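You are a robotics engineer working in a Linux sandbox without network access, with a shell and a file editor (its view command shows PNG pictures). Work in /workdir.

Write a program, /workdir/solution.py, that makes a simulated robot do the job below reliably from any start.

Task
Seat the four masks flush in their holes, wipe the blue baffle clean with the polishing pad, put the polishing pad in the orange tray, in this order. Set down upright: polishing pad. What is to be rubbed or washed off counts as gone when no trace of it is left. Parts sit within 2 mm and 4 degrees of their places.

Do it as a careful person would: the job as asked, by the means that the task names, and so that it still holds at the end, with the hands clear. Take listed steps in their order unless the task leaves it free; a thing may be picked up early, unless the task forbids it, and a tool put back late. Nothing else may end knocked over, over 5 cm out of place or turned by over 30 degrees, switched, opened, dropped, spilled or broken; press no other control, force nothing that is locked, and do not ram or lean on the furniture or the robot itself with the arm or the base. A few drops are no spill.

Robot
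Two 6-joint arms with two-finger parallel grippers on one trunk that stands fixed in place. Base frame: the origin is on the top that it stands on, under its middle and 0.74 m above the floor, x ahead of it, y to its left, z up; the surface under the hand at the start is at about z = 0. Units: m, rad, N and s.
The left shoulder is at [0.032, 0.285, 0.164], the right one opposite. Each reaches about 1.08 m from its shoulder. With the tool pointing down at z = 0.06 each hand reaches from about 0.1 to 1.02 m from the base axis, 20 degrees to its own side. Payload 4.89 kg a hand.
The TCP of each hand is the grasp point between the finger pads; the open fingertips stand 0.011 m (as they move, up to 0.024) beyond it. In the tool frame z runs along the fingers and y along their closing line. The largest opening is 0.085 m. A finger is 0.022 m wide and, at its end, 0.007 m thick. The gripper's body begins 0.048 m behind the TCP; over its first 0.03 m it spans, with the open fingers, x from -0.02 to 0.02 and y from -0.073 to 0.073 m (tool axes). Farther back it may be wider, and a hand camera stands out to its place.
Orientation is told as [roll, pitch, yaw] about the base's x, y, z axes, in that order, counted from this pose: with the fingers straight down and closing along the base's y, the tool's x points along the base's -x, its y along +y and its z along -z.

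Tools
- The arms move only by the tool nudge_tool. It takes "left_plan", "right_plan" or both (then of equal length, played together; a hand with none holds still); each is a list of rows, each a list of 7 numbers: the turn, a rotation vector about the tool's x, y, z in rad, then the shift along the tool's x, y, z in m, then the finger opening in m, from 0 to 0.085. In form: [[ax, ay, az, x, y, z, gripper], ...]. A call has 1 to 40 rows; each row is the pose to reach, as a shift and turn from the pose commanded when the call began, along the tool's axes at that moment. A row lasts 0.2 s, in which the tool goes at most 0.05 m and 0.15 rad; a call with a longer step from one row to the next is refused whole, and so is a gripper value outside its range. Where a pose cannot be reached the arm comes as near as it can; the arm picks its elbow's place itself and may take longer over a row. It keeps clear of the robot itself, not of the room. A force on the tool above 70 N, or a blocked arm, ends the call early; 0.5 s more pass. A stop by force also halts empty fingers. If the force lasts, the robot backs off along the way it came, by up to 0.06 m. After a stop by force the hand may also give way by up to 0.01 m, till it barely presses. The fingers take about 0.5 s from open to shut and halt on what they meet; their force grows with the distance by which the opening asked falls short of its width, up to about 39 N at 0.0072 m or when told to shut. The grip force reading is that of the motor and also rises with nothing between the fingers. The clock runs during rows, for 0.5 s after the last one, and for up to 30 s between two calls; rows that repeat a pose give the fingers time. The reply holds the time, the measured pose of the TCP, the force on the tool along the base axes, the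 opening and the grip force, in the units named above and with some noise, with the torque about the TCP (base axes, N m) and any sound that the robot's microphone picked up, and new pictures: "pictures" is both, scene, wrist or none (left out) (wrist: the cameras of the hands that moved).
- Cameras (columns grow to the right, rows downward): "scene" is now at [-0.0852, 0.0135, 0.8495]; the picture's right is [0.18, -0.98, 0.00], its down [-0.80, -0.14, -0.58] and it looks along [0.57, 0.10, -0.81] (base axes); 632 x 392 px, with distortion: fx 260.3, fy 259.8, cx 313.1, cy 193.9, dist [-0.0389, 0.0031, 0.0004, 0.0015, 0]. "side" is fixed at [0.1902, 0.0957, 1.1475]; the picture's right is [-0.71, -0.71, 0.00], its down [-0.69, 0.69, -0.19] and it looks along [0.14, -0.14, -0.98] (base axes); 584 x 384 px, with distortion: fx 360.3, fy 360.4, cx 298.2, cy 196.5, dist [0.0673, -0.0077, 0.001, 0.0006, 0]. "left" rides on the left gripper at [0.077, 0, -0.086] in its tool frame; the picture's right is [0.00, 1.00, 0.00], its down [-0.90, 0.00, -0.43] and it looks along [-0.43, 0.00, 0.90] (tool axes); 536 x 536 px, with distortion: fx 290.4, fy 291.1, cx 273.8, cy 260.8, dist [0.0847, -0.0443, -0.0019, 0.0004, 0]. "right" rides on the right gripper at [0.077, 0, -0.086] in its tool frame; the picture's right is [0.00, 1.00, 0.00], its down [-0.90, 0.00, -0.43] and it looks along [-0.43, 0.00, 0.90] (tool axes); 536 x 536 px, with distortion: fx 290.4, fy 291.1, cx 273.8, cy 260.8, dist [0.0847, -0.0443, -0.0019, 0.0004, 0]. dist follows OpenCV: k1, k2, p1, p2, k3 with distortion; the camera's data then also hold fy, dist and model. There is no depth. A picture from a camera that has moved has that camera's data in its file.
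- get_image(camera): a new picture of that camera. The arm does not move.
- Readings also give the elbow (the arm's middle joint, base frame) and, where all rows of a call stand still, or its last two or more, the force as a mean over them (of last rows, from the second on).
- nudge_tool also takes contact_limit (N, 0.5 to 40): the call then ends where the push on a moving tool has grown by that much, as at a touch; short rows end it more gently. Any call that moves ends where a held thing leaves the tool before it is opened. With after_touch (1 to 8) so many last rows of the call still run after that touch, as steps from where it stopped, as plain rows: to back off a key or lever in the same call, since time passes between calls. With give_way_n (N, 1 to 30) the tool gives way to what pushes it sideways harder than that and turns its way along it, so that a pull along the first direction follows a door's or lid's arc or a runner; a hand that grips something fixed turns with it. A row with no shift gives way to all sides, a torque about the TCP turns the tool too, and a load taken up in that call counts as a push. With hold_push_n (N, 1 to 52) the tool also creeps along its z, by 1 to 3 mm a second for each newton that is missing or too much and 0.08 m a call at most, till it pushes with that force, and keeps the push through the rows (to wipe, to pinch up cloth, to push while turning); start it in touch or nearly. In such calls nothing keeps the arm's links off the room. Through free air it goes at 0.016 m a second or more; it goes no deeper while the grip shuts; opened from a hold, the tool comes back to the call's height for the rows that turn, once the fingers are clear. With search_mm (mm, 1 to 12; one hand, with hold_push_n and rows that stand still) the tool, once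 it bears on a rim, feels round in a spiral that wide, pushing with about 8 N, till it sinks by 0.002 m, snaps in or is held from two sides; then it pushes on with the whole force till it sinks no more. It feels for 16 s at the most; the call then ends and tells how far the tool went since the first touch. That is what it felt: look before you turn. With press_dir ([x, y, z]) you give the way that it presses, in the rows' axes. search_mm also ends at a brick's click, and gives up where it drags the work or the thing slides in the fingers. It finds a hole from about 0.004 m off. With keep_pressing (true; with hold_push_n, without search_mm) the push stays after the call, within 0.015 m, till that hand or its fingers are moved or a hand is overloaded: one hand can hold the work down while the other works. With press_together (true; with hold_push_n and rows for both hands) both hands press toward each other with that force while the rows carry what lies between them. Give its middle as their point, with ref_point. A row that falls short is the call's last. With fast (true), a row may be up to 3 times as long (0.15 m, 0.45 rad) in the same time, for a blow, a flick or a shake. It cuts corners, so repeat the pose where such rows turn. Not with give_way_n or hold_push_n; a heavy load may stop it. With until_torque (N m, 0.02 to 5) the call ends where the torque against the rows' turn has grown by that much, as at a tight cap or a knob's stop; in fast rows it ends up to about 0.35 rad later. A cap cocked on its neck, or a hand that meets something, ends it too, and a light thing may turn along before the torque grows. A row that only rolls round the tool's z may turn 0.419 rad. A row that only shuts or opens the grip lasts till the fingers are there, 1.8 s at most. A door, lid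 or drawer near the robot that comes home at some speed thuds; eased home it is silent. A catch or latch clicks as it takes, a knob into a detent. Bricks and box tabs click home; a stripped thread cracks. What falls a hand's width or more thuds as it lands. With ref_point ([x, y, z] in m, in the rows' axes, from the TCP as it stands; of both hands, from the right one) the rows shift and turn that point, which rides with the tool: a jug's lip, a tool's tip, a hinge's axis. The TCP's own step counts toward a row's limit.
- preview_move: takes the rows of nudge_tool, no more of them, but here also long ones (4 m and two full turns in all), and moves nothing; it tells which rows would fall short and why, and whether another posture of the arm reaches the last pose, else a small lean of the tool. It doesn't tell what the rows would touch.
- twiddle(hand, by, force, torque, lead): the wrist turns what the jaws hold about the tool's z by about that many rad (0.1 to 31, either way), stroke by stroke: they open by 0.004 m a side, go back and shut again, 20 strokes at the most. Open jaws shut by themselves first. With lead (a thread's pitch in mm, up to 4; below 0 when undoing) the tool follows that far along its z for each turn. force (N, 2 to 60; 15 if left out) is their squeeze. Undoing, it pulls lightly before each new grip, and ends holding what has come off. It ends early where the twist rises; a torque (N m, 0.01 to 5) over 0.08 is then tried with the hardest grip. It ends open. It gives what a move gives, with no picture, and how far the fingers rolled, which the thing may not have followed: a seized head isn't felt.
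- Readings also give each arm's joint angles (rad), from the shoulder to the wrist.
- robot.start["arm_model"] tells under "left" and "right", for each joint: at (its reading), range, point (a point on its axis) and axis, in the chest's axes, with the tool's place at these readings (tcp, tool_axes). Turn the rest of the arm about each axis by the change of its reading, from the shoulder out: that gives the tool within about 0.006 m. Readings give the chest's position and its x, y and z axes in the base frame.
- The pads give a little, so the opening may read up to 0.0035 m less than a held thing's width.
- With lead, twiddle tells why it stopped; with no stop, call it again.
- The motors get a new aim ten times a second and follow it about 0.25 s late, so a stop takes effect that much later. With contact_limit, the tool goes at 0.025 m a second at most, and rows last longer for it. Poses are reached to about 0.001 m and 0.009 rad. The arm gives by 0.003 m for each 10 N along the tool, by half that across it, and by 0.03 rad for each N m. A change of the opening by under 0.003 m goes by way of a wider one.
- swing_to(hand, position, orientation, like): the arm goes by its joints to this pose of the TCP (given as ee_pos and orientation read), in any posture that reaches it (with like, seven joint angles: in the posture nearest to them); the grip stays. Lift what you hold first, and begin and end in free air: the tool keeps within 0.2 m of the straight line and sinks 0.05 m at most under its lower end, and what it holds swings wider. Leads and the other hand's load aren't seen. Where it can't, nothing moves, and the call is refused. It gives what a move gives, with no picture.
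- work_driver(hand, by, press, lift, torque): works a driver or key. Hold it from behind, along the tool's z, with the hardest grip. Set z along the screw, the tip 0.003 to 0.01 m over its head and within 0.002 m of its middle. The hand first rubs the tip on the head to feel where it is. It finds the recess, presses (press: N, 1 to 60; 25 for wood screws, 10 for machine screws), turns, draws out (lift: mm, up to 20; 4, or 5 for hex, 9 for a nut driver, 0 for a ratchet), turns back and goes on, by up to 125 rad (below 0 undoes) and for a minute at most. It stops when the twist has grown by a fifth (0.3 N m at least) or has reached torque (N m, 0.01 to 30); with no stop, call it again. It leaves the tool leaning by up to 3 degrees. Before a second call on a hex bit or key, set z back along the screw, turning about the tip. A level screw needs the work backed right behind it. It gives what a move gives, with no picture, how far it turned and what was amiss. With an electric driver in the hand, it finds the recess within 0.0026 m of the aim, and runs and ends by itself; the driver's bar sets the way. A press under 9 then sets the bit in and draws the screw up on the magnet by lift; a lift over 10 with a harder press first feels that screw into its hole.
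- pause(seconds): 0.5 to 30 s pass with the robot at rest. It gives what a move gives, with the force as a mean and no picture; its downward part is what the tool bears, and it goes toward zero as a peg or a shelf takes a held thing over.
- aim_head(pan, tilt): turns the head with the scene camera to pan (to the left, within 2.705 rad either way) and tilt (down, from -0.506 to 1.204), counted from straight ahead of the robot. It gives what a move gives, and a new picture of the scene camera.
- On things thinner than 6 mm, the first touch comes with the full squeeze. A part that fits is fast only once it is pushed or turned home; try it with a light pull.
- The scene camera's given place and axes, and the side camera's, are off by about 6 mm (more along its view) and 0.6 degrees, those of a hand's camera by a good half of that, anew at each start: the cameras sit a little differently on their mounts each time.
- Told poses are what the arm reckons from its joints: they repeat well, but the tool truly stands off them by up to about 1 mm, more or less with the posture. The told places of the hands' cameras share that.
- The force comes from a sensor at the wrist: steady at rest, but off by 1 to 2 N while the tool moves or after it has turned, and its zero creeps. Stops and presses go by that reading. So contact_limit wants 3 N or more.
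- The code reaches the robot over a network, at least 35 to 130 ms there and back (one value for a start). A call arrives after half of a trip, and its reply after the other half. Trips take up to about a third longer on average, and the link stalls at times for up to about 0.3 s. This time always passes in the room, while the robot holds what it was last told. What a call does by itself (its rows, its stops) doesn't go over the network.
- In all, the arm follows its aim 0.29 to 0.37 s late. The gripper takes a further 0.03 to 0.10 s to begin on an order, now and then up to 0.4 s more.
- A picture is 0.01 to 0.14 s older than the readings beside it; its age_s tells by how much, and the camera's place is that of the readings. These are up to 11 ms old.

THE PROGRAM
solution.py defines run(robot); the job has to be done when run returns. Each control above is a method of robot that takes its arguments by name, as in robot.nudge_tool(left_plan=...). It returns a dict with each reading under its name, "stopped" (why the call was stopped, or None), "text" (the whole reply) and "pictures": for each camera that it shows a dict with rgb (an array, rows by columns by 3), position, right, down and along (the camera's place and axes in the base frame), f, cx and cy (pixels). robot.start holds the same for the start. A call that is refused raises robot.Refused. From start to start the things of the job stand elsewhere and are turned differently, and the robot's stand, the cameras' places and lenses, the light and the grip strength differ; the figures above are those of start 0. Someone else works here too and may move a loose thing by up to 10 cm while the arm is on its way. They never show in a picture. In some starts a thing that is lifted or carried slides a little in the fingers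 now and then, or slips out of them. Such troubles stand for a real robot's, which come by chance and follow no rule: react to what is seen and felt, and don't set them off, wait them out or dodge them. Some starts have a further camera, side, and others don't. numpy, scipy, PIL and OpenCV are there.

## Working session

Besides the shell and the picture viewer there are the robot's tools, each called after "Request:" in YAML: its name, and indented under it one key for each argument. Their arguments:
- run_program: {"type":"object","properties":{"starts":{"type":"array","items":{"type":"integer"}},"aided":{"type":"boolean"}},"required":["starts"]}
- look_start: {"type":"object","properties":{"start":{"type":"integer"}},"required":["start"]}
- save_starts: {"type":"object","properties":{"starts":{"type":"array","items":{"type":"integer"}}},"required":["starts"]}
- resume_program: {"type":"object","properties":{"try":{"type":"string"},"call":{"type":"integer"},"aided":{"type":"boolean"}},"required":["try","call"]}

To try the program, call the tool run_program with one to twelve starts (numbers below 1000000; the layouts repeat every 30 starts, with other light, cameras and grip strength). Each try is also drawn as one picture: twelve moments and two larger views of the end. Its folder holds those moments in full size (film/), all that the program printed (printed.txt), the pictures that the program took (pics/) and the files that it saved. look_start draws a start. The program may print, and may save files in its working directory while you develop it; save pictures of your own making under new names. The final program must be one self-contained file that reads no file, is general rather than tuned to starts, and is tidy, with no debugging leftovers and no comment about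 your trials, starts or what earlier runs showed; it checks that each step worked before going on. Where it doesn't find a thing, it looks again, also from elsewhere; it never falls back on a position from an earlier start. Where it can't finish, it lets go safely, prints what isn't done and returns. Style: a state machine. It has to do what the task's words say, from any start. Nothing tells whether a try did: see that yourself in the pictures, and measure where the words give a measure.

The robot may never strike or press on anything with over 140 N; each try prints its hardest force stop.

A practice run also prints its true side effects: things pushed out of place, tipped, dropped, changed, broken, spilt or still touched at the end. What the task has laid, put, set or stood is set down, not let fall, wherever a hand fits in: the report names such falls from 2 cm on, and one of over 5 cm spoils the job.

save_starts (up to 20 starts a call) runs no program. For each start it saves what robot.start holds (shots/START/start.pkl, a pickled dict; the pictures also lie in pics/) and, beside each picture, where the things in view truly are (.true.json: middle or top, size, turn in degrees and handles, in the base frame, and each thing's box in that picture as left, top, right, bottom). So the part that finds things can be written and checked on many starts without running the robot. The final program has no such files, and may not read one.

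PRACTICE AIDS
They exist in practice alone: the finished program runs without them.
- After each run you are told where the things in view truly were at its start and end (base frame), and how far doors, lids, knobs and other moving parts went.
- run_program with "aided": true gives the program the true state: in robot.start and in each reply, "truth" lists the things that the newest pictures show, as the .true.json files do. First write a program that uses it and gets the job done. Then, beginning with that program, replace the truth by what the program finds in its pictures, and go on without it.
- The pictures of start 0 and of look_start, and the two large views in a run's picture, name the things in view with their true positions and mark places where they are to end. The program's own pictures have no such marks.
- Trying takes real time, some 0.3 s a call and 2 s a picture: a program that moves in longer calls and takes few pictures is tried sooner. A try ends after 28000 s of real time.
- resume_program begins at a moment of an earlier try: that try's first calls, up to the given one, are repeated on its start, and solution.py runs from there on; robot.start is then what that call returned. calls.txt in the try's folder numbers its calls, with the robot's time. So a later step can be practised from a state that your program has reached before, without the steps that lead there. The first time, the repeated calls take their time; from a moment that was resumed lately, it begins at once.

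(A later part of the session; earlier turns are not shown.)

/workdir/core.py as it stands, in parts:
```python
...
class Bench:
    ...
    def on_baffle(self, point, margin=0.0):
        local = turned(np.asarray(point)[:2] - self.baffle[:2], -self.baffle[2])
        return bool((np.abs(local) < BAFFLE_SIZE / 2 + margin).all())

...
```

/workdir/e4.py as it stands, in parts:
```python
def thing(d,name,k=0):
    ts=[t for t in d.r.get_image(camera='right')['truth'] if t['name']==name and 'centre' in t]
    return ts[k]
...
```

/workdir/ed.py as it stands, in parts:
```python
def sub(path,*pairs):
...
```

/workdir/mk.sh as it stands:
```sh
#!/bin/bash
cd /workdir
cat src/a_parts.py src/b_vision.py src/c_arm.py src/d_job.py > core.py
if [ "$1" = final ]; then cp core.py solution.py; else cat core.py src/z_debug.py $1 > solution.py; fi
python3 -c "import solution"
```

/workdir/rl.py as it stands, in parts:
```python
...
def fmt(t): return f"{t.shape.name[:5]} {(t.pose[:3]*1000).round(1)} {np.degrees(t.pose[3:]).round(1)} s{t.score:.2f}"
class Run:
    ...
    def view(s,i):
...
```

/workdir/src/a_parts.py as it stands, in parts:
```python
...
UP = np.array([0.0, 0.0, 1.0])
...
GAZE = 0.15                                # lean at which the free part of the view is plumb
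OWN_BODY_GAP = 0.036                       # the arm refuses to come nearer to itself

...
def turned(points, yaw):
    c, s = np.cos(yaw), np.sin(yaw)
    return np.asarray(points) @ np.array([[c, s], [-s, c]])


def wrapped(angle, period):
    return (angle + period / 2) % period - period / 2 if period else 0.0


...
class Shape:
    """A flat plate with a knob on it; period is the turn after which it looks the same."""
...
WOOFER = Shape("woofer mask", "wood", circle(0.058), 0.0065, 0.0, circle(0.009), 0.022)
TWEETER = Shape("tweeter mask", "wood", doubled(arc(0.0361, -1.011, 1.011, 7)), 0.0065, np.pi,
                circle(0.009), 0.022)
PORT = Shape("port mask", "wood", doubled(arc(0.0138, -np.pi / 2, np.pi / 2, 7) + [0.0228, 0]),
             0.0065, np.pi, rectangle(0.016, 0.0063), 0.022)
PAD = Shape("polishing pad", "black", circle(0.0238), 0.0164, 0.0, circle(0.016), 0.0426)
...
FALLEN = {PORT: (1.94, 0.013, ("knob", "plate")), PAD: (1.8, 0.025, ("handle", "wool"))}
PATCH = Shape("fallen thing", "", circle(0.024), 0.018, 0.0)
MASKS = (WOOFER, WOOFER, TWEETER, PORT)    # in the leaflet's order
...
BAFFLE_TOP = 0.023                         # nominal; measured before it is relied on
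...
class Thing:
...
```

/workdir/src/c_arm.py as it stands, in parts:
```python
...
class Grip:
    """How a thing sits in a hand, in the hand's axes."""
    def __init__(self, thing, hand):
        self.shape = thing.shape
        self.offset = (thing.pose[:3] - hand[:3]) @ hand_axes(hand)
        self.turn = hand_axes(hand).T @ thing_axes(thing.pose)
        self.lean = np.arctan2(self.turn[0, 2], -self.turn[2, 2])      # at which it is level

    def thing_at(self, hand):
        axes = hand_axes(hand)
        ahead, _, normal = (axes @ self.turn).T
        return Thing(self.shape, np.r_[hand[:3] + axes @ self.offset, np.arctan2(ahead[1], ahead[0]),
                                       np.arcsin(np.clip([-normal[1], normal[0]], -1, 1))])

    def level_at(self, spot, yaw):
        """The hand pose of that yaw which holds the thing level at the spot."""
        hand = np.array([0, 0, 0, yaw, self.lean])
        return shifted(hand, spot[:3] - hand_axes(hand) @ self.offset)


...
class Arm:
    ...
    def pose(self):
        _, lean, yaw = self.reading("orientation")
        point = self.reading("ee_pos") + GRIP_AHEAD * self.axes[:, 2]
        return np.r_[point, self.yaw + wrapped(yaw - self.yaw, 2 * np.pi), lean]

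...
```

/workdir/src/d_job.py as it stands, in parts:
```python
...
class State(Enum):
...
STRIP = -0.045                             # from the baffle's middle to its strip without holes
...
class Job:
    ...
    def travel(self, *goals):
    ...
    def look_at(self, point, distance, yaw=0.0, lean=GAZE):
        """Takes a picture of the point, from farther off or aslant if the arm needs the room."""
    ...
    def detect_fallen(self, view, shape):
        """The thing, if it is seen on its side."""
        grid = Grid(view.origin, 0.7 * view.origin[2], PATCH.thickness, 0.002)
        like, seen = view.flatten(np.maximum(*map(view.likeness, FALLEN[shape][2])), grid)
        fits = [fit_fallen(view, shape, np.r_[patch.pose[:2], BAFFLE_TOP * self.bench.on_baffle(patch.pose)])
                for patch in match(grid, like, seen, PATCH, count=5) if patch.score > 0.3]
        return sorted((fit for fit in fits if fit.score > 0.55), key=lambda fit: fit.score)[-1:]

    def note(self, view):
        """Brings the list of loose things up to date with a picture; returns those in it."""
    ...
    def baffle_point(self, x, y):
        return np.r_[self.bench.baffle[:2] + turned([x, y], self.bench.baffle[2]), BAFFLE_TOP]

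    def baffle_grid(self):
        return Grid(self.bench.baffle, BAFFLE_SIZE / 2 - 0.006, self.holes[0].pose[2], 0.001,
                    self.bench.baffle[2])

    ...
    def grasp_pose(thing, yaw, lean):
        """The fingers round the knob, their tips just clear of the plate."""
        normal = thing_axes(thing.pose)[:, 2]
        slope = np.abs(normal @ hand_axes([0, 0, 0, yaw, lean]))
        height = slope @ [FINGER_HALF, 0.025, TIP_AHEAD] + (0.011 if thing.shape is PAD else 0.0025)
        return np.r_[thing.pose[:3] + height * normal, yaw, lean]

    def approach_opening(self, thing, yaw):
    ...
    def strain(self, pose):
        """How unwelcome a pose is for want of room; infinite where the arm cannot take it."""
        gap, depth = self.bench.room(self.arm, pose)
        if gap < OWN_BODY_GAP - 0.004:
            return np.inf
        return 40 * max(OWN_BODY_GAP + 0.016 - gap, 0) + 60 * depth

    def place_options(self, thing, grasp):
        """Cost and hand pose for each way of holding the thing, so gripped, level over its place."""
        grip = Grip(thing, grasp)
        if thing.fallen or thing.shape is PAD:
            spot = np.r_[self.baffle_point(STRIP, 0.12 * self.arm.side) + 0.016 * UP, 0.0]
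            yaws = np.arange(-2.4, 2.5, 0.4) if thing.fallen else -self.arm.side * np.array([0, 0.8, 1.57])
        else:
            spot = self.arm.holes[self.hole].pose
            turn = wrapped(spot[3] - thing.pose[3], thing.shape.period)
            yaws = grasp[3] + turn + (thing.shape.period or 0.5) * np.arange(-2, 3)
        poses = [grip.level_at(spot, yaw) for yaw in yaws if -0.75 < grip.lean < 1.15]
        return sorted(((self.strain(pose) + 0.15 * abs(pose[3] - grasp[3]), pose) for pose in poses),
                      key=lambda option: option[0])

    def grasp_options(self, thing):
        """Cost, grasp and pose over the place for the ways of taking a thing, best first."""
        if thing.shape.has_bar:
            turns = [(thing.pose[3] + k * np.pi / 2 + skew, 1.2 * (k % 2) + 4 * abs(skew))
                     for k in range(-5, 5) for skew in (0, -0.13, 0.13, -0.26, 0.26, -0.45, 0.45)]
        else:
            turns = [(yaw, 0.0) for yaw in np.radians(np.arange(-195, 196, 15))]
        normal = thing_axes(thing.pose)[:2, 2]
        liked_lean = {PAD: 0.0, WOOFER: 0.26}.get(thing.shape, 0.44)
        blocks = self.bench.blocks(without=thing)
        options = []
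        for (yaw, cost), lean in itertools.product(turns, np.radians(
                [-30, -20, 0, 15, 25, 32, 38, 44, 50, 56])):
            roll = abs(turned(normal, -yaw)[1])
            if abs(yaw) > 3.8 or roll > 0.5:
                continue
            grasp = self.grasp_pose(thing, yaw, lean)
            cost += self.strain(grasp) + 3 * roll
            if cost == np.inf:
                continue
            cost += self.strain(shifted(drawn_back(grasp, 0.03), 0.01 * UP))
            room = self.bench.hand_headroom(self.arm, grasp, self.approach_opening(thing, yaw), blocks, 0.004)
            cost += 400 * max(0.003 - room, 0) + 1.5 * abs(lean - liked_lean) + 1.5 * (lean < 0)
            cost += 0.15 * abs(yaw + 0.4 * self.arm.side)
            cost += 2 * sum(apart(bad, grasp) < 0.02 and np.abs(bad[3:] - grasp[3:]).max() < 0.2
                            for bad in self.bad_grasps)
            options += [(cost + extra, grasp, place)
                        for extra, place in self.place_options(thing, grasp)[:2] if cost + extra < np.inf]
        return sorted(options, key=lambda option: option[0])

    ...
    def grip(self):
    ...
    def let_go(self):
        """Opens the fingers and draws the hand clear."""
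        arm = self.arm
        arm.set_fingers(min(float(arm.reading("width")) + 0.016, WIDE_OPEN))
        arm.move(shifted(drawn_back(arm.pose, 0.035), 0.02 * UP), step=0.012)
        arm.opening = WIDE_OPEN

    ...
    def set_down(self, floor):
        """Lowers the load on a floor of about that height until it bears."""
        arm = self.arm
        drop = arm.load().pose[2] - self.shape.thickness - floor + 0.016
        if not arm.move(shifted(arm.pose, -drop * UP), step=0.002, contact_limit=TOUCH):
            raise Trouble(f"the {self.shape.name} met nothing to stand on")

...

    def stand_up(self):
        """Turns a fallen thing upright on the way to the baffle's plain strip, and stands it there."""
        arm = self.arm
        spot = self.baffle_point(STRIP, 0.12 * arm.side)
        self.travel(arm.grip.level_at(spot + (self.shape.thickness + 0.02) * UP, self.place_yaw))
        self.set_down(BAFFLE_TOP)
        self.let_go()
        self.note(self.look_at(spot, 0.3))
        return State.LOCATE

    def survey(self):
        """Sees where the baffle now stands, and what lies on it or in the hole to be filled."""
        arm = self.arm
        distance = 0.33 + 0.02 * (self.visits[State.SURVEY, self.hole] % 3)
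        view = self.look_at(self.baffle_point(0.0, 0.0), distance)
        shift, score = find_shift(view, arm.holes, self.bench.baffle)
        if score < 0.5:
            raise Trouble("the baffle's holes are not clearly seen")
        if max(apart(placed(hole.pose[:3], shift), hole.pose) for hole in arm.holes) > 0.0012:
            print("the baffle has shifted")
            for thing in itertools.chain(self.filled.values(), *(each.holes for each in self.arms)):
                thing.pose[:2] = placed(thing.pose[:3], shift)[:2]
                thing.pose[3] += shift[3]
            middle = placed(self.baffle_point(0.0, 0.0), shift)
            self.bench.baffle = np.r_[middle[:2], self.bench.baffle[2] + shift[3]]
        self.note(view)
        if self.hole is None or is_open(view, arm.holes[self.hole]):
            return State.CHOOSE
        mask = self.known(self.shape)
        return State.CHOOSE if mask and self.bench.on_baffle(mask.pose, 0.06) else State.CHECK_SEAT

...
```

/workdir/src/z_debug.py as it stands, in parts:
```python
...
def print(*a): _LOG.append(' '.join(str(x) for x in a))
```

```bash
cd /workdir && cat src/z_debug.py src/x_drop.py src/x_misplace.py; cat odd.py ed.py rl.py; ls; ls runs 2>/dev/null | tail -30
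```

```text
# ======== practice harness
import pickle as _pk, time as _tm, traceback as _tb
np.set_printoptions(precision=4, suppress=True, linewidth=220)
_META = []; _J = {}
def _truth(shape, pose):
    ts = [t for t in _J.get('truth') or [] if t['name'] == shape.name and 'centre' in t]
    if not ts: return ''
    t = min(ts, key=lambda t: apart(t['centre'], pose))
    return f" TRUE {t['centre']} yaw {t['yaw']+90} tilt {t['tilt']}"
def _fmt(t):
    p = t.pose
    return f"{t.shape.name[:5]} {(p[:3]*1000).round(1)} {np.degrees(p[3:]).round(1)} s{t.score:.2f}"
def _wrap(cls, name, after=None, before=None):
    f = getattr(cls, name) if isinstance(cls, type) else cls[name]
    def g(*a, **k):
        if before: before(*a, **k)
        r = f(*a, **k)
        if after: after(r, *a, **k)
        return r
    if isinstance(cls, type): setattr(cls, name, g)
    else: cls[name] = g
def _st(name):
    def b(job):
        _J['state'] = name
        print(f"[{job.link.readings['t']:.0f}s cpu{_tm.process_time()-_J['t0']:.0f} c{_J['n']} v{len(_META)}] {name.upper()} {job.arm.name}")
    return b
for _s in State:
    if _s is not State.DONE: _wrap(Job, _s.name.lower(), before=_st(_s.name.lower()))
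def _look(view, arm):
    job = _J['job']
    _META.append(dict(call=_J['n'], arm=arm.name, state=_J['state'], mount=arm.camera.mount.copy(), white=arm.camera.white.copy(),
        readings={k: v for k, v in arm.link.readings.items() if k not in ('pictures', 'text', 'truth')}, truth=_J.get('truth'),
        grip=(arm.grip.shape.name, arm.grip.offset, arm.grip.turn) if arm.grip else None, holes=[h.pose for h in arm.holes or job.holes or []], baffle=job.bench.baffle, filled=list(job.filled), hole=job.hole))
_wrap(Arm, 'look', _look)
_wrap(Job, 'note', lambda r, *a: print('   note', ' | '.join(_fmt(t) for t in r)))
_wrap(Job, 'approach', lambda r, j: r is State.GRIP and print('   grasp', j.grasp[:3], np.degrees(j.grasp[3:]).round(), 'room', np.round(j.bench.room(j.arm, j.grasp), 3), _truth(j.shape, j.grasp)))
def _held(r, thing, *a):
    print('   held', _fmt(r), 'd', ((r.pose - thing.pose)[:3] * 1000).round(1), np.degrees((r.pose - thing.pose)[3:]).round(1), _truth(r.shape, r.pose))
_wrap(globals(), 'fit_held', _held)
def _seated(r, thing, views):
    print('   CHECK', _fmt(r), 'd', ((r.pose - thing.pose)[:3] * 1000).round(1), 'hi %.1f' % (1000 * np.abs(r.rim(32)[0][:, 2] - thing.pose[2]).max()), _truth(r.shape, r.pose))
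_wrap(globals(), 'fit_seated', _seated)
_wrap(globals(), 'refine', lambda r, t, v, *a, **k: len(v) > 1 and _seated(r, t, v))
_wrap(globals(), 'calibrate', lambda r, v, h: print('   mount', (v[0].camera.mount * 1000).round(1), ' | '.join(_fmt(t) for t in r[0]), 'score %.2f' % r[1]))
_wrap(globals(), 'find_shift', lambda r, v, h, b: print('   shift', [((placed(x.pose[:3], r[0]) - x.pose[:3])[:2] * 1000).round(1).tolist() for x in h], 's%.2f' % r[1]))
_wrap(globals(), 'is_open', lambda r, v, h: print('   open', r))
_wrap(Job, 'stow', lambda r, j: print('   tray', _fmt(j.known(TRAY))))
_wrap(globals(), 'find_dirt', lambda r, v, g, h: print('   dirt', r[0].sum(), 'judged', r[1].sum(), *((g.xy[r[0]].min(0), g.xy[r[0]].max(0)) if r[0].any() else ())))
def _nudge(r, link, **k):
    opts = {a: b for a, b in k.items() if not a.endswith('plan') and a != 'press_dir'}
    arm = _J['job'].arm
    extra = [l for l in link.readings['text'].split('\n') if 'sound' in l or 'heard' in l or 'short' in l or 'search' in l]
    if opts or r or extra:
        print('   nudge', opts, 'F', arm.reading('force'), 'w', arm.reading('width'), _fmt(arm.load()) if arm.grip else arm.pose, (r or '')[:60 if 'as much as was asked' in (r or '') else 300], extra or '')
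_wrap(Link, 'nudge', _nudge)
class _Spy:
    def __init__(s, r): s._r = r
    def __getattr__(s, n):
        f = getattr(s._r, n)
        if n in ('start', 'Refused'): return f
        def g(**k):
            _J['n'] += 1
            r = f(**k)
            if n == 'get_image': _J['truth'] = r.get('truth')
            if n == 'preview_move' and 'fall short' in r['text']: print('   preview', r['text'][:150])
            return r
        return g
def run(robot):
    _J.update(t0=_tm.process_time(), n=0)
    _J['job'] = Job(_Spy(robot))
    try: _J['job'].run()
    except Exception: print(_tb.format_exc()); raise
    finally:
        _pk.dump(_META, open('meta.pkl', 'wb'))
        open('log.txt', 'w').write('\n'.join(_LOG) + '\n')
        _print(_LOG[-1][-300:])
_LOG = []; _print = print
def print(*a): _LOG.append(' '.join(str(x) for x in a))


# ======== practice: things let fall on the way on purpose
_follow = Arm.follow
DROPS = {WOOFER: 2, TWEETER: 2, PORT: 2, PAD: 2}
def _bad_follow(arm, path, **options):
    job = _J['job']
    if 'rng' not in _J: _J['rng'] = np.random.default_rng(int(abs(job.link.robot.start['left_ee_pos'][0]) * 1e4)); _J['drops'] = Counter()
    rng = _J['rng']; path = list(path)
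    if arm.grip and 'contact_limit' in options and _J['state'] in ('carry', 'wipe', 'stow') and apart(path[0], path[-1]) > 0.1 and _J['drops'][job.hole, _J['state']] < DROPS[job.shape]:
        _J['drops'][job.hole, _J['state']] += 1
        path = list(stepped([arm.pose, *path], 0.008))
        r = job.shape.radius
        edge = [k for k, p in enumerate(path) if job.bench.on_baffle(p, r) and not job.bench.on_baffle(p, -0.005)]
        k = int(rng.choice(edge)) if edge and rng.random() < 0.6 else int(rng.integers(1, len(path)))
        _follow(arm, path[:k + 1], **options)
        print('DROP', _fmt(arm.load()))
        arm.opening = float(arm.reading('width')) + 0.004
        arm.link.nudge(**{arm.name + '_plan': arm.rows([path[k]] * 4)})
        arm.opening = 0.0
        _follow(arm, [path[k]] * 3)
        path = path[k:]
    return _follow(arm, path, **options)
Arm.follow = _bad_follow
MOST_VISITS = 16


# ======== practice: masks let go off their holes on purpose
_seat = Job.seat
def _bad_seat(job):
    if 'rng' not in _J: _J['rng'] = np.random.default_rng(int(abs(job.link.robot.start['left_ee_pos'][0]) * 1e4))
    rng = _J['rng']; arm = job.arm
    if job.visits[State.SEAT, job.hole] > 3: return _seat(job)
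    a = rng.uniform(0, 7); d = rng.choice([.0016, .002, .003, .005, .012]); yaw = rng.choice([0, 0, .1, -.1]) * bool(job.shape.period)
    print(f'   MISPLACE {d} dir {np.degrees(a):.0f} yaw {yaw}')
    off = np.r_[d * np.cos(a), d * np.sin(a), 0, yaw, 0]
    over, home = job.over_hole(0.002) + off, job.over_hole(-0.009) + off
    arm.follow([over, over, *stepped([over, home], 0.001)], contact_limit=TOUCH)
    job.let_go()
    return State.CHECK_SEAT
Job.seat = _bad_seat
MOST_VISITS = 20
import sys,re,glob
import numpy as np
def nums(s): return np.array([float(x) for x in s.split()])
for pat in sys.argv[1:]:
  for f in sorted(glob.glob(f'runs/{pat}*/log.txt') if '_start' not in pat else glob.glob(f'runs/{pat}/log.txt'),key=lambda f:int(re.search(r'start(\d+)',f)[1])):
    print('==',f.split('/')[1]); st=''
    for l in open(f):
        l=l.rstrip(); odd=False
        if l.startswith('['): st=re.sub(r' cpu\d+','',l); continue
        if not l.startswith('   '): odd=not l.startswith('Done')
        elif l.startswith('   nudge'): odd=bool(re.search(r'short|sound|heard|limit at|gave up|left the|slid',l)); l=re.sub(r' F \[.*?\]','',l)
        elif l.startswith('   preview'): odd=True
        elif l.startswith('   held'):
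            m=re.search(r's(\d\.\d+) d \[(.*?)\] \[(.*?)\]',l); odd=float(m[1])<0.7 or np.abs(nums(m[2])).max()>2.5 or np.abs(nums(m[3])[1:]).max()>3
        elif l.startswith('   CHECK'):
            m=re.search(r'\] \[(.*?)\] s(\d\.\d+) d \[(.*?)\]',l); d=nums(m[3]); t=np.hypot(*nums(m[1])[1:])
            odd=(float(m[2])<0.6 or t>6) if 'polis' in l else (float(m[2])<0.72 or np.hypot(*d[:2])>1.8 or float(re.search(r'hi (\S+)',l)[1])>2.5)
        elif l.startswith('   dirt'): odd=('CHECK' in st and not l.startswith('   dirt 0'))
        else: odd=l.startswith('    ') 
        if odd: print(st,re.sub(r' +',' ',l).replace('; the commanded pose is now the measured one','')[:250])
def sub(path,*pairs):
    s=open(path).read()
    for a,b in zip(pairs[::2],pairs[1::2]):
        if isinstance(a,tuple):
            i=s.index(a[0]); j=s.index(a[1],i+1) if a[1] else len(s); s=s[:i]+b+s[j:]
        else:
            assert s.count(a)==1,(s.count(a),a); s=s.replace(a,b)
    open(path,'w').write(s)
from core import *
import pickle,json,glob,os,time,sys
from mont import mont
np.set_printoptions(precision=4,suppress=True,linewidth=220)
SH={s.name:s for s in (WOOFER,TWEETER,PORT,PAD,TRAY)}
class R:
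    start=pickle.load(open('/workdir/shots/0/start.pkl','rb'))
    def get_image(s,camera): return {'pictures':{camera:s.cur}}
def fmt(t): return f"{t.shape.name[:5]} {(t.pose[:3]*1000).round(1)} {np.degrees(t.pose[3:]).round(1)} s{t.score:.2f}"
class Run:
    def __init__(s,d):
        if not os.path.isdir(d): d=glob.glob('/workdir/runs/'+d)[0]
        s.d=d; s.meta=pickle.load(open(d+'/meta.pkl','rb')); s.job=Job(R())
        s.files=[f for f in sorted(glob.glob(d+'/pics/*.png'),key=lambda f:int(os.path.basename(f).split('_')[0])) if not os.path.basename(f).startswith('000')]
        s.files=s.files[-len(s.meta):]
    def idx(s,state,arm=None): return [i for i,m in enumerate(s.meta) if m['state']==state and arm in (None,m['arm'])]
    def view(s,i):
        m=s.meta[i]; job=s.job; p=json.load(open(s.files[i][:-3]+'json')); p['rgb']=cv2.imread(s.files[i])[...,::-1]
        arm=job.arm=[a for a in job.arms if a.name==m['arm']][0]
        arm.camera.mount=m['mount'].copy(); arm.camera.white=m['white']; job.link.readings=m['readings']; job.link.robot.cur=p
        arm.yaw=m['readings'][arm.name+'_orientation'][2]
        arm.grip=None
        if m['grip']: g=arm.grip=Grip.__new__(Grip); g.shape=SH[m['grip'][0]]; g.offset,g.turn=m['grip'][1:]
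        arm.holes=job.holes=[Thing(sh,h) for sh,h in zip(MASKS,m['holes'])] or None
        job.bench.baffle=m['baffle']; job.hole=m['hole']; job.filled={k:job.holes[k] for k in m['filled']}
        v=arm.look(); v.raw=p['rgb']; return v
    def truth(s,i): return [t for t in s.meta[i]['truth'] or [] if 'centre' in t]
def img(v): return np.ascontiguousarray(cv2.convertScaleAbs(v.rgb[...,::-1],alpha=200))
def draw(im,v,t,col=(0,255,0),k=1):
    for kind,p,n,w in (contours(t.shape,t.pose,v.origin) if t.shape.knob is not None else [(0,sampled(t.shape.outline,60)[0],0,0)]):
        for q in v.project(placed(p,t.pose)):
            if np.abs(q).max()<2000: cv2.circle(im,(int(round((q[0]+.5)*k-.5)),int(round((q[1]+.5)*k-.5))),0 if k<2 else 1,col,-1)
    return im
def crop(v,p,k=3,h=65,things=(),free=False):
    im=cv2.resize(cv2.convertScaleAbs(v.rgb[...,::-1],alpha=190),None,fx=k,fy=k,interpolation=cv2.INTER_CUBIC)
    for t,c in zip(things,[(0,255,0),(0,0,255),(255,0,255)]): draw(im,v,t,c,k=k)
    if free: cv2.drawContours(im,cv2.findContours(cv2.resize(v.free,None,fx=k,fy=k,interpolation=0),cv2.RETR_LIST,cv2.CHAIN_APPROX_NONE)[0],-1,(255,255,0),1)
    u=(np.clip(v.project(np.array(p[:3])),0,535)*k).astype(int); im=cv2.copyMakeBorder(im,h*k,h*k,h*k,h*k,0)
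    return im[u[1]:u[1]+2*h*k,u[0]:u[0]+2*h*k].copy()
def true_thing(r,i,shape,near):
    ts=[t for t in r.truth(i) if t['name']==shape.name]
    if not ts: return None
    t=min(ts,key=lambda t:apart(t['centre'],near)); c=t['centre']
    th=Thing(shape,np.r_[c[:2],c[2]-{PORT:0.0078,PAD:0.0136}.get(shape,0.0085),np.radians(t['yaw']+90),0,0]); th.true_tilt=t['tilt']; return th
def label(im,s): cv2.putText(im,s,(4,14),0,0.45,(0,0,0),3); cv2.putText(im,s,(4,14),0,0.45,(255,255,255),1); return im
def crop_edges(v,t,k=4,h=60,reach=2.5,at=None):
    im=cv2.resize(cv2.convertScaleAbs(v.rgb[...,::-1],alpha=190),None,fx=k,fy=k,interpolation=cv2.INTER_CUBIC); draw(im,v,t,k=k)
    for kind,p,n,w in contours(t.shape,t.pose,v.origin):
        seen,f,wh,ac=v.edges(kind,placed(p,t.pose),n@thing_axes(t.pose).T,reach)
        for q in wh[f]: cv2.circle(im,(int(round((q[0]+.5)*k-.5)),int(round((q[1]+.5)*k-.5))),1,(0,0,255),-1)
    u=(np.clip(v.project(t.pose[:3]),0,535)*k).astype(int); im=cv2.copyMakeBorder(im,h*k,h*k,h*k,h*k,0)
    return im[u[1]:u[1]+2*h*k,u[0]:u[0]+2*h*k].copy()
FLAT=np.array([.01,.01,.0003,.3,.002,.002])
all.txt
cal0.py
core.py
devlib.py
e1.py
e2.py
e3.py
e4.py
ed.py
fix0.npy
kin.py
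m1.py
m2.py
mk.sh
mont.py
moves.py
odd.py
pics
rl.py
runs
seatlog.py
shots
solution.py
src
src_v009
src_v010pre
src_v011
start0
t1.py
t10.py
t2.py
t3.py
t4.py
t5.py
t6.py
t7.py
t8.py
t9.py
tl.py
truth.py
v
vis0.py
009_start26
009_start29
009_start4
009_start5
009_start6
009_start7
009_start8
009_start9
010_start13
010_start14
010_start9
011_start1
011_start15
011_start17
011_start18
011_start19
011_start20
011_start21
011_start22
011_start24
011_start25
011_start27
011_start28
012_start1
012_start13
012_start18
013_start2
013_start3
013_start6
013_start7
```

```bash
cd /workdir && cat t6.py; cat t10.py; ./mk.sh; python3 t6.py | tail -40
```

```text
import core
from rl import *
ff=core.fit_fallen; L=[]
def g(*a): f=ff(*a); L.append(f); return f
core.fit_fallen=g
for d,sh in (('013_start6',PAD),('013_start7',PORT)):
    r=Run(d); i0=r.idx('recover')[-1]
    for i in range(i0,i0+8):
        v=r.view(i); t=true_thing(r,i,sh,[0,0]); L.clear(); t0=time.time(); r.job.detect_fallen(v,sh); L.sort(key=lambda f:-f.score)
        print(d,i,r.meta[i]['state'],t and round(apart(t.pose,v.origin)/v.origin[2],2),[fmt(t) for t in L[:1]],[round(float(t.score),2) for t in L[1:]],round(time.time()-t0,1))
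n=0
for d in sorted(glob.glob('runs/011*'))[:5]:
    r=Run(d)
    for i in [6,12]+r.idx('locate')+r.idx('check_all')[:1]:
        v=r.view(i); n+=1
        for sh in (PAD,PORT):
            L.clear(); r.job.detect_fallen(v,sh); f=[fmt(t) for t in L if t.score>.5]
            if f: print('FALSE',d[5:],i,r.meta[i]['state'],f,len(r.job.detect(v,sh)),r.meta[i]['filled'])
print(n)
from rl import *
r=Run('013_start6'); ims=[[],[],[]]
for i in (75,77,79,80,81):
    v=r.view(i); g=Grid([.297,-.27],.07,.02,.0007)
    b=v.tones[2]; op=ndimage.grey_opening(b,size=9)
    ims[0].append(cv2.convertScaleAbs(v.flatten(v.rgb[...,::-1],g)[0],alpha=200))
    ims[1].append(cv2.convertScaleAbs(np.dstack([v.flatten(v.likeness(c),g)[0] for c in ('grey','wool','black')]),alpha=255))
    ims[2].append(cv2.applyColorMap(cv2.convertScaleAbs(v.flatten(op,g)[0],alpha=255),cv2.COLORMAP_JET))
mont(sum(ims,[]),'v/a.png',5,1)
013_start6 75 recover 0.26 ['polis [ 296.1 -261.    25. ] [  0.  103.1   0. ] s0.69'] [] 0.3
013_start6 76 survey 0.83 ['polis [393.7 -40.4  25. ] [ 90.    0.  103.1] s0.27'] [0.26, 0.26] 0.9
013_start6 77 locate 0.16 ['polis [ 295.3 -261.4   25. ] [  0.  103.1   0. ] s0.73'] [0.31] 0.6
013_start6 78 locate 0.34 ['polis [ 296.9 -260.3   25. ] [  0.  103.1   0. ] s0.78'] [0.32, 0.28, 0.26, 0.21] 1.4
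013_start6 79 locate 0.54 ['polis [ 294.3 -261.2   25. ] [352.5 102.3 -13.5] s0.64'] [] 0.3
013_start6 80 locate 0.36 ['polis [ 295.1 -260.7   25. ] [345.   99.6 -26.7] s0.62'] [0.32, 0.31, 0.29, 0.27] 1.4
013_start6 81 locate 0.47 ['polis [ 295.4 -258.5   25. ] [  0.  103.1   0. ] s0.68'] [0.38, 0.33, 0.29, 0.28] 1.4
013_start6 82 locate 0.63 ['polis [ 354.  -547.5   25. ] [345.   99.6 -26.7] s0.33'] [0.32, 0.32, 0.32, 0.26] 1.4
013_start7 76 recover 0.07 ['port  [ 251.3 -215.1   13. ] [337.5 102.7 -42.5] s0.73'] [] 0.3
013_start7 77 survey 0.7 ['port  [ 251.1 -214.6   13. ] [337.5 102.7 -42.5] s0.62'] [0.46, 0.25, 0.2] 1.1
013_start7 78 locate 0.2 ['port  [ 251.  -215.1   13. ] [337.5 102.7 -42.5] s0.72'] [0.25, 0.19] 1.0
013_start7 79 locate 0.51 ['port  [ 250.  -215.4   13. ] [337.5 102.7 -42.5] s0.56'] [0.45, 0.34, 0.3, 0.2] 1.7
013_start7 80 locate 0.4 ['port  [ 249.8 -213.6   13. ] [337.5 102.7 -42.5] s0.70'] [0.42, 0.35] 0.9
013_start7 81 locate 0.03 ['port  [ 250.2 -214.7   13. ] [337.5 102.7 -42.5] s0.75'] [] 0.3
013_start7 82 locate 0.2 ['port  [ 249.4 -214.6   13. ] [337.5 102.7 -42.5] s0.73'] [0.26, 0.19] 0.9
013_start7 83 locate 0.04 ['port  [ 250.3 -214.4   13. ] [337.5 102.7 -42.5] s0.76'] [0.31, 0.19] 0.8
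FALSE 011_start1 35 locate ['polis [ 356.9 -240.1   25. ] [ 97.5 -13.5 102.3] s0.53'] 1 [0, 1]
FALSE 011_start1 35 locate ['port  [ 234.9 -365.6   13. ] [352.5 110.2 -14.5] s0.53'] 1 [0, 1]
FALSE 011_start15 28 locate ['polis [ 401.7 -252.8   25. ] [ 90.    0.  103.1] s0.51'] 1 [0, 1]
FALSE 011_start15 28 locate ['port  [ 224.2 -344.3   13. ] [  0.  111.2   0. ] s0.52'] 1 [0, 1]
FALSE 011_start15 42 locate ['port  [ 338.7 -146.7   36. ] [ 202.5 -102.7  -42.5] s0.56'] 0 [0, 1, 2, 3]
FALSE 011_start18 29 locate ['polis [ 406.9 -252.2   25. ] [ 90.    0.  103.1] s0.54'] 1 [0, 1]
FALSE 011_start19 29 locate ['polis [ 402.6 -265.7   25. ] [ 82.5  13.5 102.3] s0.53'] 1 [1, 0]
FALSE 011_start19 46 locate ['port  [ 353.7 -133.9   36. ] [ 255.   -28.8 -107.4] s0.53'] 0 [1, 0, 2, 3]
43
```

```bash
cd /workdir && cat > e5.py <<'EOF'
from ed import sub
sub('src/a_parts.py',
'''OWN_BODY_GAP = 0.036''','''LEAN_LIMITS = (-0.55, 1.05)                # within which the gripper stays over its fingertips
OWN_BODY_GAP = 0.036''')
sub('src/c_arm.py',
'''        self.lean = np.arctan2(self.turn[0, 2], -self.turn[2, 2])      # at which it is level
''','''        level = np.arctan2(self.turn[0, 2], -self.turn[2, 2])
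        self.lean = float(np.clip(level, *LEAN_LIMITS))
        self.askew = abs(level - self.lean)                # the tilt that no lean takes out
''',
'''holds the thing level at the spot."""
        hand = np.array''','''holds the thing at the spot, as level as it can."""
        hand = np.array''')
sub('src/d_job.py',
'fit.score > 0.55), key','fit.score > 0.6), key',
'''        return np.r_[thing.pose[:3] + height * normal, yaw, lean]
''','''        point = thing.pose[:3] + height * normal
        if thing.fallen:
            over_floor = FALLEN[thing.shape][1] + height * normal[2]
            along_plate = UP - normal[2] * normal
            point += along_plate / along_plate[2] * max(0.0185 - over_floor, 0.0)
        return np.r_[point, yaw, lean]
''',
'if -0.75 < grip.lean < 1.15]','if grip.askew <= 0.03 + 0.45 * thing.fallen]')
EOF
python3 e5.py; ./mk.sh; cat > t11.py <<'EOF'
from rl import *
for d,sh,i in (('013_start6',PAD,77),('013_start7',PORT,78)):
    r=Run(d); v=r.view(i); job=r.job; job.handled={sh}; job.shape=sh
    job.bench.seated=job.filled
    t0=time.time(); t=[t for t in job.note(v) if t.shape is sh][0]; print([fmt(t) for t in job.bench.loose])
    for dy in np.radians(np.arange(0,360,45)):
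        p=t.pose.copy(); p[3]+=dy; p[4:]=turned(p[4:],dy); tt=Thing(sh,p); job.bench.loose=[x for x in job.bench.loose if x.shape is not sh]+[tt]
        o=job.grasp_options(tt); print(fmt(tt),len(o))
        for c,g,p in o[:1]: print('   ',round(c,2),g[:3],np.degrees(g[3:]).round(),p[:3],np.degrees(p[3:]).round(), np.degrees(Grip(tt,g).askew).round())
EOF
python3 t11.py
```

```text
['polis [ 295.3 -261.4   25. ] [  0.  103.1   0. ] s0.73', 'orang [ 360.8 -369.4   18. ] [0. 0. 0.] s0.95']
polis [ 295.3 -261.4   25. ] [  0.  103.1   0. ] s1.00 14
    2.34 [ 0.2953 -0.2935  0.0185] [-75.  50.] [ 0.2545 -0.0982  0.0687] [-69. -32.] 22.0
polis [ 295.3 -261.4   25. ] [45.  72.9 72.9] s1.00 32
    2.43 [ 0.3114 -0.2775  0.0197] [135. -20.] [ 0.2586 -0.094   0.0605] [92. 60.] 23.0
polis [ 295.3 -261.4   25. ] [ 90.    0.  103.1] s1.00 26
    3.39 [ 0.3318 -0.2614  0.0185] [-30.  50.] [ 0.2756 -0.0724  0.0693] [-23. -32.] 24.0
polis [ 295.3 -261.4   25. ] [135.  -72.9  72.9] s1.00 32
    2.61 [ 0.3114 -0.2453  0.0197] [-135.  -20.] [ 0.255  -0.0764  0.0605] [-69.  60.] 23.0
polis [ 295.3 -261.4   25. ] [ 180.  -103.1    0. ] s1.00 32
    2.37 [ 0.2953 -0.2387  0.0197] [-90. -20.] [ 0.255  -0.0764  0.0605] [-69.  60.] 23.0
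polis [ 295.3 -261.4   25. ] [225.  -72.9 -72.9] s1.00 18
    2.2 [ 0.2792 -0.2453  0.0197] [-45. -20.] [ 0.252  -0.0784  0.0605] [-46.  60.] 23.0
polis [ 295.3 -261.4   25. ] [ 270.    -0.  -103.1] s1.00 0
polis [ 295.3 -261.4   25. ] [315.   72.9 -72.9] s1.00 0
['port  [ 251.  -215.1   13. ] [337.5 102.7 -42.5] s0.72', 'polis [ 355.9 -260.2   16.4] [ 0.  0. -0.] s1.73', 'orang [ 362.8 -369.8   18. ] [0. 0. 0.] s0.95']
port  [ 251.  -215.1   13. ] [337.5 102.7 -42.5] s1.00 0
port  [ 251.  -215.1   13. ] [382.5 102.7  42.5] s1.00 18
    4.43 [ 0.2581 -0.2322  0.0185] [113. -30.] [ 0.2585 -0.0792  0.0574] [92. 60.] 21.0
port  [ 251.  -215.1   13. ] [427.5  42.5 102.7] s1.00 24
    7.55 [ 0.2767 -0.2258  0.0185] [132. -30.] [ 0.2705 -0.0788  0.064 ] [92. 60.] 23.0
port  [ 251.  -215.1   13. ] [472.5 -42.5 102.7] s1.00 14
    10.92 [ 0.2741 -0.2056  0.0185] [30. 56.] [ 0.2558 -0.0894  0.064 ] [ 23. -32.] 24.0
port  [ 251.  -215.1   13. ] [ 517.5 -102.7   42.5] s1.00 14
    9.81 [ 0.2594 -0.195   0.0185] [68. 56.] [ 0.2588 -0.0893  0.0611] [ 92. -32.] 24.0
port  [ 251.  -215.1   13. ] [ 562.5 -102.7  -42.5] s1.00 6
    12.1 [ 0.2404 -0.1895  0.0185] [98. 56.] [ 0.2516 -0.0893  0.066 ] [ 92. -32.] 24.0
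port  [ 251.  -215.1   13. ] [ 607.5  -42.5 -102.7] s1.00 2
    11.1 [ 0.2309 -0.2068  0.0185] [157.  56.] [ 0.262  -0.0878  0.0611] [138. -32.] 24.0
port  [ 251.  -215.1   13. ] [ 652.5   42.5 -102.7] s1.00 0
```

```bash
cd /workdir && cat > e5.py <<'EOF'
from ed import sub
sub('src/a_parts.py',
'''PATCH = Shape(''','''RIGHTS_ITSELF = 0.55                       # the tilt from which they drop back on their base
PATCH = Shape(''')
sub('src/c_arm.py',
('''        level = np.arctan2(self.turn[0, 2]''','''
    def thing_at'''),'''        level = np.arctan2(self.turn[0, 2], -self.turn[2, 2])
        nearest = float(np.clip(level, *LEAN_LIMITS))
        self.askew = abs(level - nearest)                  # the tilt that no lean takes out
        self.lean = nearest if self.askew < RIGHTS_ITSELF else hand[4]
''',
'''holds the thing at the spot, as level as it can."""''','''holds the thing at the spot, level if it can be."""''')
sub('src/d_job.py',
('''        grip = Grip(thing, grasp)
        if thing.fallen or''','''    def grasp_options'''),'''        grip = Grip(thing, grasp)
        spot = self.spare_spot(thing.shape)
        if thing.fallen:
            half_turns = np.arange(-1, 1.1, 0.125 if grip.askew < RIGHTS_ITSELF else 1)
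            yaws = grasp[3] - wrapped(thing.pose[3], np.pi) + np.pi * half_turns
        elif grip.askew > 0.03:
            return []
        elif thing.shape is PAD:
            yaws = -self.arm.side * np.array([0, 0.8, 1.57])
        else:
            spot = self.arm.holes[self.hole].pose
            turn = wrapped(spot[3] - thing.pose[3], thing.shape.period)
            yaws = grasp[3] + turn + (thing.shape.period or 0.5) * np.arange(-2, 3)
        poses = [grip.level_at(spot, yaw) for yaw in yaws]
        return sorted(((self.strain(pose) + 0.15 * abs(pose[3] - grasp[3]) + 6 * grip.askew, pose)
                       for pose in poses), key=lambda option: option[0])

''',
'''    def baffle_grid(self):''','''    def spare_spot(self, shape):
        """Where a thing is just over the baffle's plain strip, on this arm's side."""
        return self.baffle_point(STRIP, 0.12 * self.arm.side) + (shape.thickness + 0.02) * UP

    def baffle_grid(self):''',
('''    def stand_up(self):''','''    def survey'''),'''    def stand_up(self):
        """Stands a fallen thing on the baffle, or lays it there so that the next grip can."""
        spot = self.spare_spot(self.shape)
        self.travel(self.arm.grip.level_at(spot, self.place_yaw))
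        self.set_down(BAFFLE_TOP)
        self.let_go()
        self.note(self.look_at(spot, 0.28))
        return State.LOCATE

''')
EOF
python3 e5.py; ./mk.sh; python3 t11.py
```

```text
['polis [ 295.3 -261.4   25. ] [  0.  103.1   0. ] s0.73', 'orang [ 360.8 -369.4   18. ] [0. 0. 0.] s0.95']
polis [ 295.3 -261.4   25. ] [  0.  103.1   0. ] s1.00 125
    4.63 [ 0.2953 -0.2935  0.0185] [-75.  50.] [ 0.2531 -0.0977  0.0891] [-75. -32.] 22.0
polis [ 295.3 -261.4   25. ] [45.  72.9 72.9] s1.00 138
    4.06 [ 0.3125 -0.2786  0.0193] [135. -30.] [ 0.2583 -0.0905  0.0838] [90. 60.] 13.0
polis [ 295.3 -261.4   25. ] [ 90.    0.  103.1] s1.00 97
    4.81 [ 0.3206 -0.2614  0.0191] [ 0. 38.] [ 0.2583 -0.0596  0.0535] [90. 38.] 34.0
polis [ 295.3 -261.4   25. ] [135.  -72.9  72.9] s1.00 101
    4.1 [ 0.3136 -0.2431  0.019 ] [45. 44.] [ 0.267  -0.0762  0.083 ] [ 45. -32.] 28.0
polis [ 295.3 -261.4   25. ] [ 180.  -103.1    0. ] s1.00 134
    4.0 [ 0.2953 -0.2371  0.0193] [-90. -30.] [ 0.2562 -0.0797  0.0838] [-68.  60.] 13.0
polis [ 295.3 -261.4   25. ] [225.  -72.9 -72.9] s1.00 144
    3.82 [ 0.2781 -0.2442  0.0193] [-45. -30.] [ 0.2543 -0.0809  0.0838] [-45.  60.] 13.0
polis [ 295.3 -261.4   25. ] [ 270.    -0.  -103.1] s1.00 75
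    4.8 [ 0.2715 -0.2614  0.0194] [0. 0.] [ 0.2583 -0.0611  0.0538] [-90.   0.] 43.0
polis [ 295.3 -261.4   25. ] [315.   72.9 -72.9] s1.00 91
    4.68 [ 0.2785 -0.2782  0.0194] [45.  0.] [ 0.2583 -0.1087  0.0538] [90.  0.] 43.0
['port  [ 251.  -215.1   13. ] [337.5 102.7 -42.5] s0.72', 'polis [ 355.9 -260.2   16.4] [ 0.  0. -0.] s1.73', 'orang [ 362.8 -369.8   18. ] [0. 0. 0.] s0.95']
port  [ 251.  -215.1   13. ] [337.5 102.7 -42.5] s1.00 138
    7.38 [ 0.2432 -0.234   0.0185] [68.  0.] [ 0.2586 -0.1052  0.055 ] [90.  0.] 51.0
port  [ 251.  -215.1   13. ] [382.5 102.7  42.5] s1.00 202
    6.64 [ 0.2581 -0.2322  0.0185] [113. -30.] [ 0.2586 -0.0792  0.0679] [90. 60.] 21.0
port  [ 251.  -215.1   13. ] [427.5  42.5 102.7] s1.00 183
    9.98 [ 0.2767 -0.2258  0.0185] [132. -30.] [ 0.271  -0.0799  0.0745] [87. 60.] 23.0
port  [ 251.  -215.1   13. ] [472.5 -42.5 102.7] s1.00 103
    13.29 [ 0.2701 -0.2072  0.0185] [23. 44.] [ 0.2586 -0.0641  0.055 ] [90. 44.] 36.0
port  [ 251.  -215.1   13. ] [ 517.5 -102.7   42.5] s1.00 103
    12.28 [ 0.2594 -0.195   0.0185] [68. 56.] [ 0.2586 -0.0893  0.0716] [ 90. -32.] 24.0
port  [ 251.  -215.1   13. ] [ 562.5 -102.7  -42.5] s1.00 99
    14.44 [ 0.2438 -0.1977  0.0185] [113.  32.] [ 0.2586 -0.0659  0.055 ] [90. 32.] 48.0
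port  [ 251.  -215.1   13. ] [ 607.5  -42.5 -102.7] s1.00 73
    13.52 [ 0.2309 -0.2068  0.0185] [157.  56.] [ 0.2628 -0.0865  0.0716] [158. -32.] 24.0
port  [ 251.  -215.1   13. ] [ 652.5   42.5 -102.7] s1.00 1
    22.21 [ 0.2231 -0.2267  0.0185] [177.   0.] [ 0.2586 -0.0545  0.055 ] [64.  0.] 82.0
```

```bash
cd /workdir && python3 - <<'EOF'
from ed import sub
sub('src/x_drop.py','DROPS = {WOOFER: 2, TWEETER: 2, PORT: 2, PAD: 2}','DROPS = {WOOFER: 0, TWEETER: 1, PORT: 2, PAD: 1}',
"edge = [k for k, p in enumerate(path) if job.bench.on_baffle(p, r) and not job.bench.on_baffle(p, -0.005)]",
"edge = [k for k, p in enumerate(path) if job.bench.on_baffle(p, 0.012) and not job.bench.on_baffle(p, 0.001)]",
"rng.random() < 0.6","rng.random() < 0.95","0.008))","0.006))")
EOF
./mk.sh src/x_drop.py
```

```text
(no output)
```

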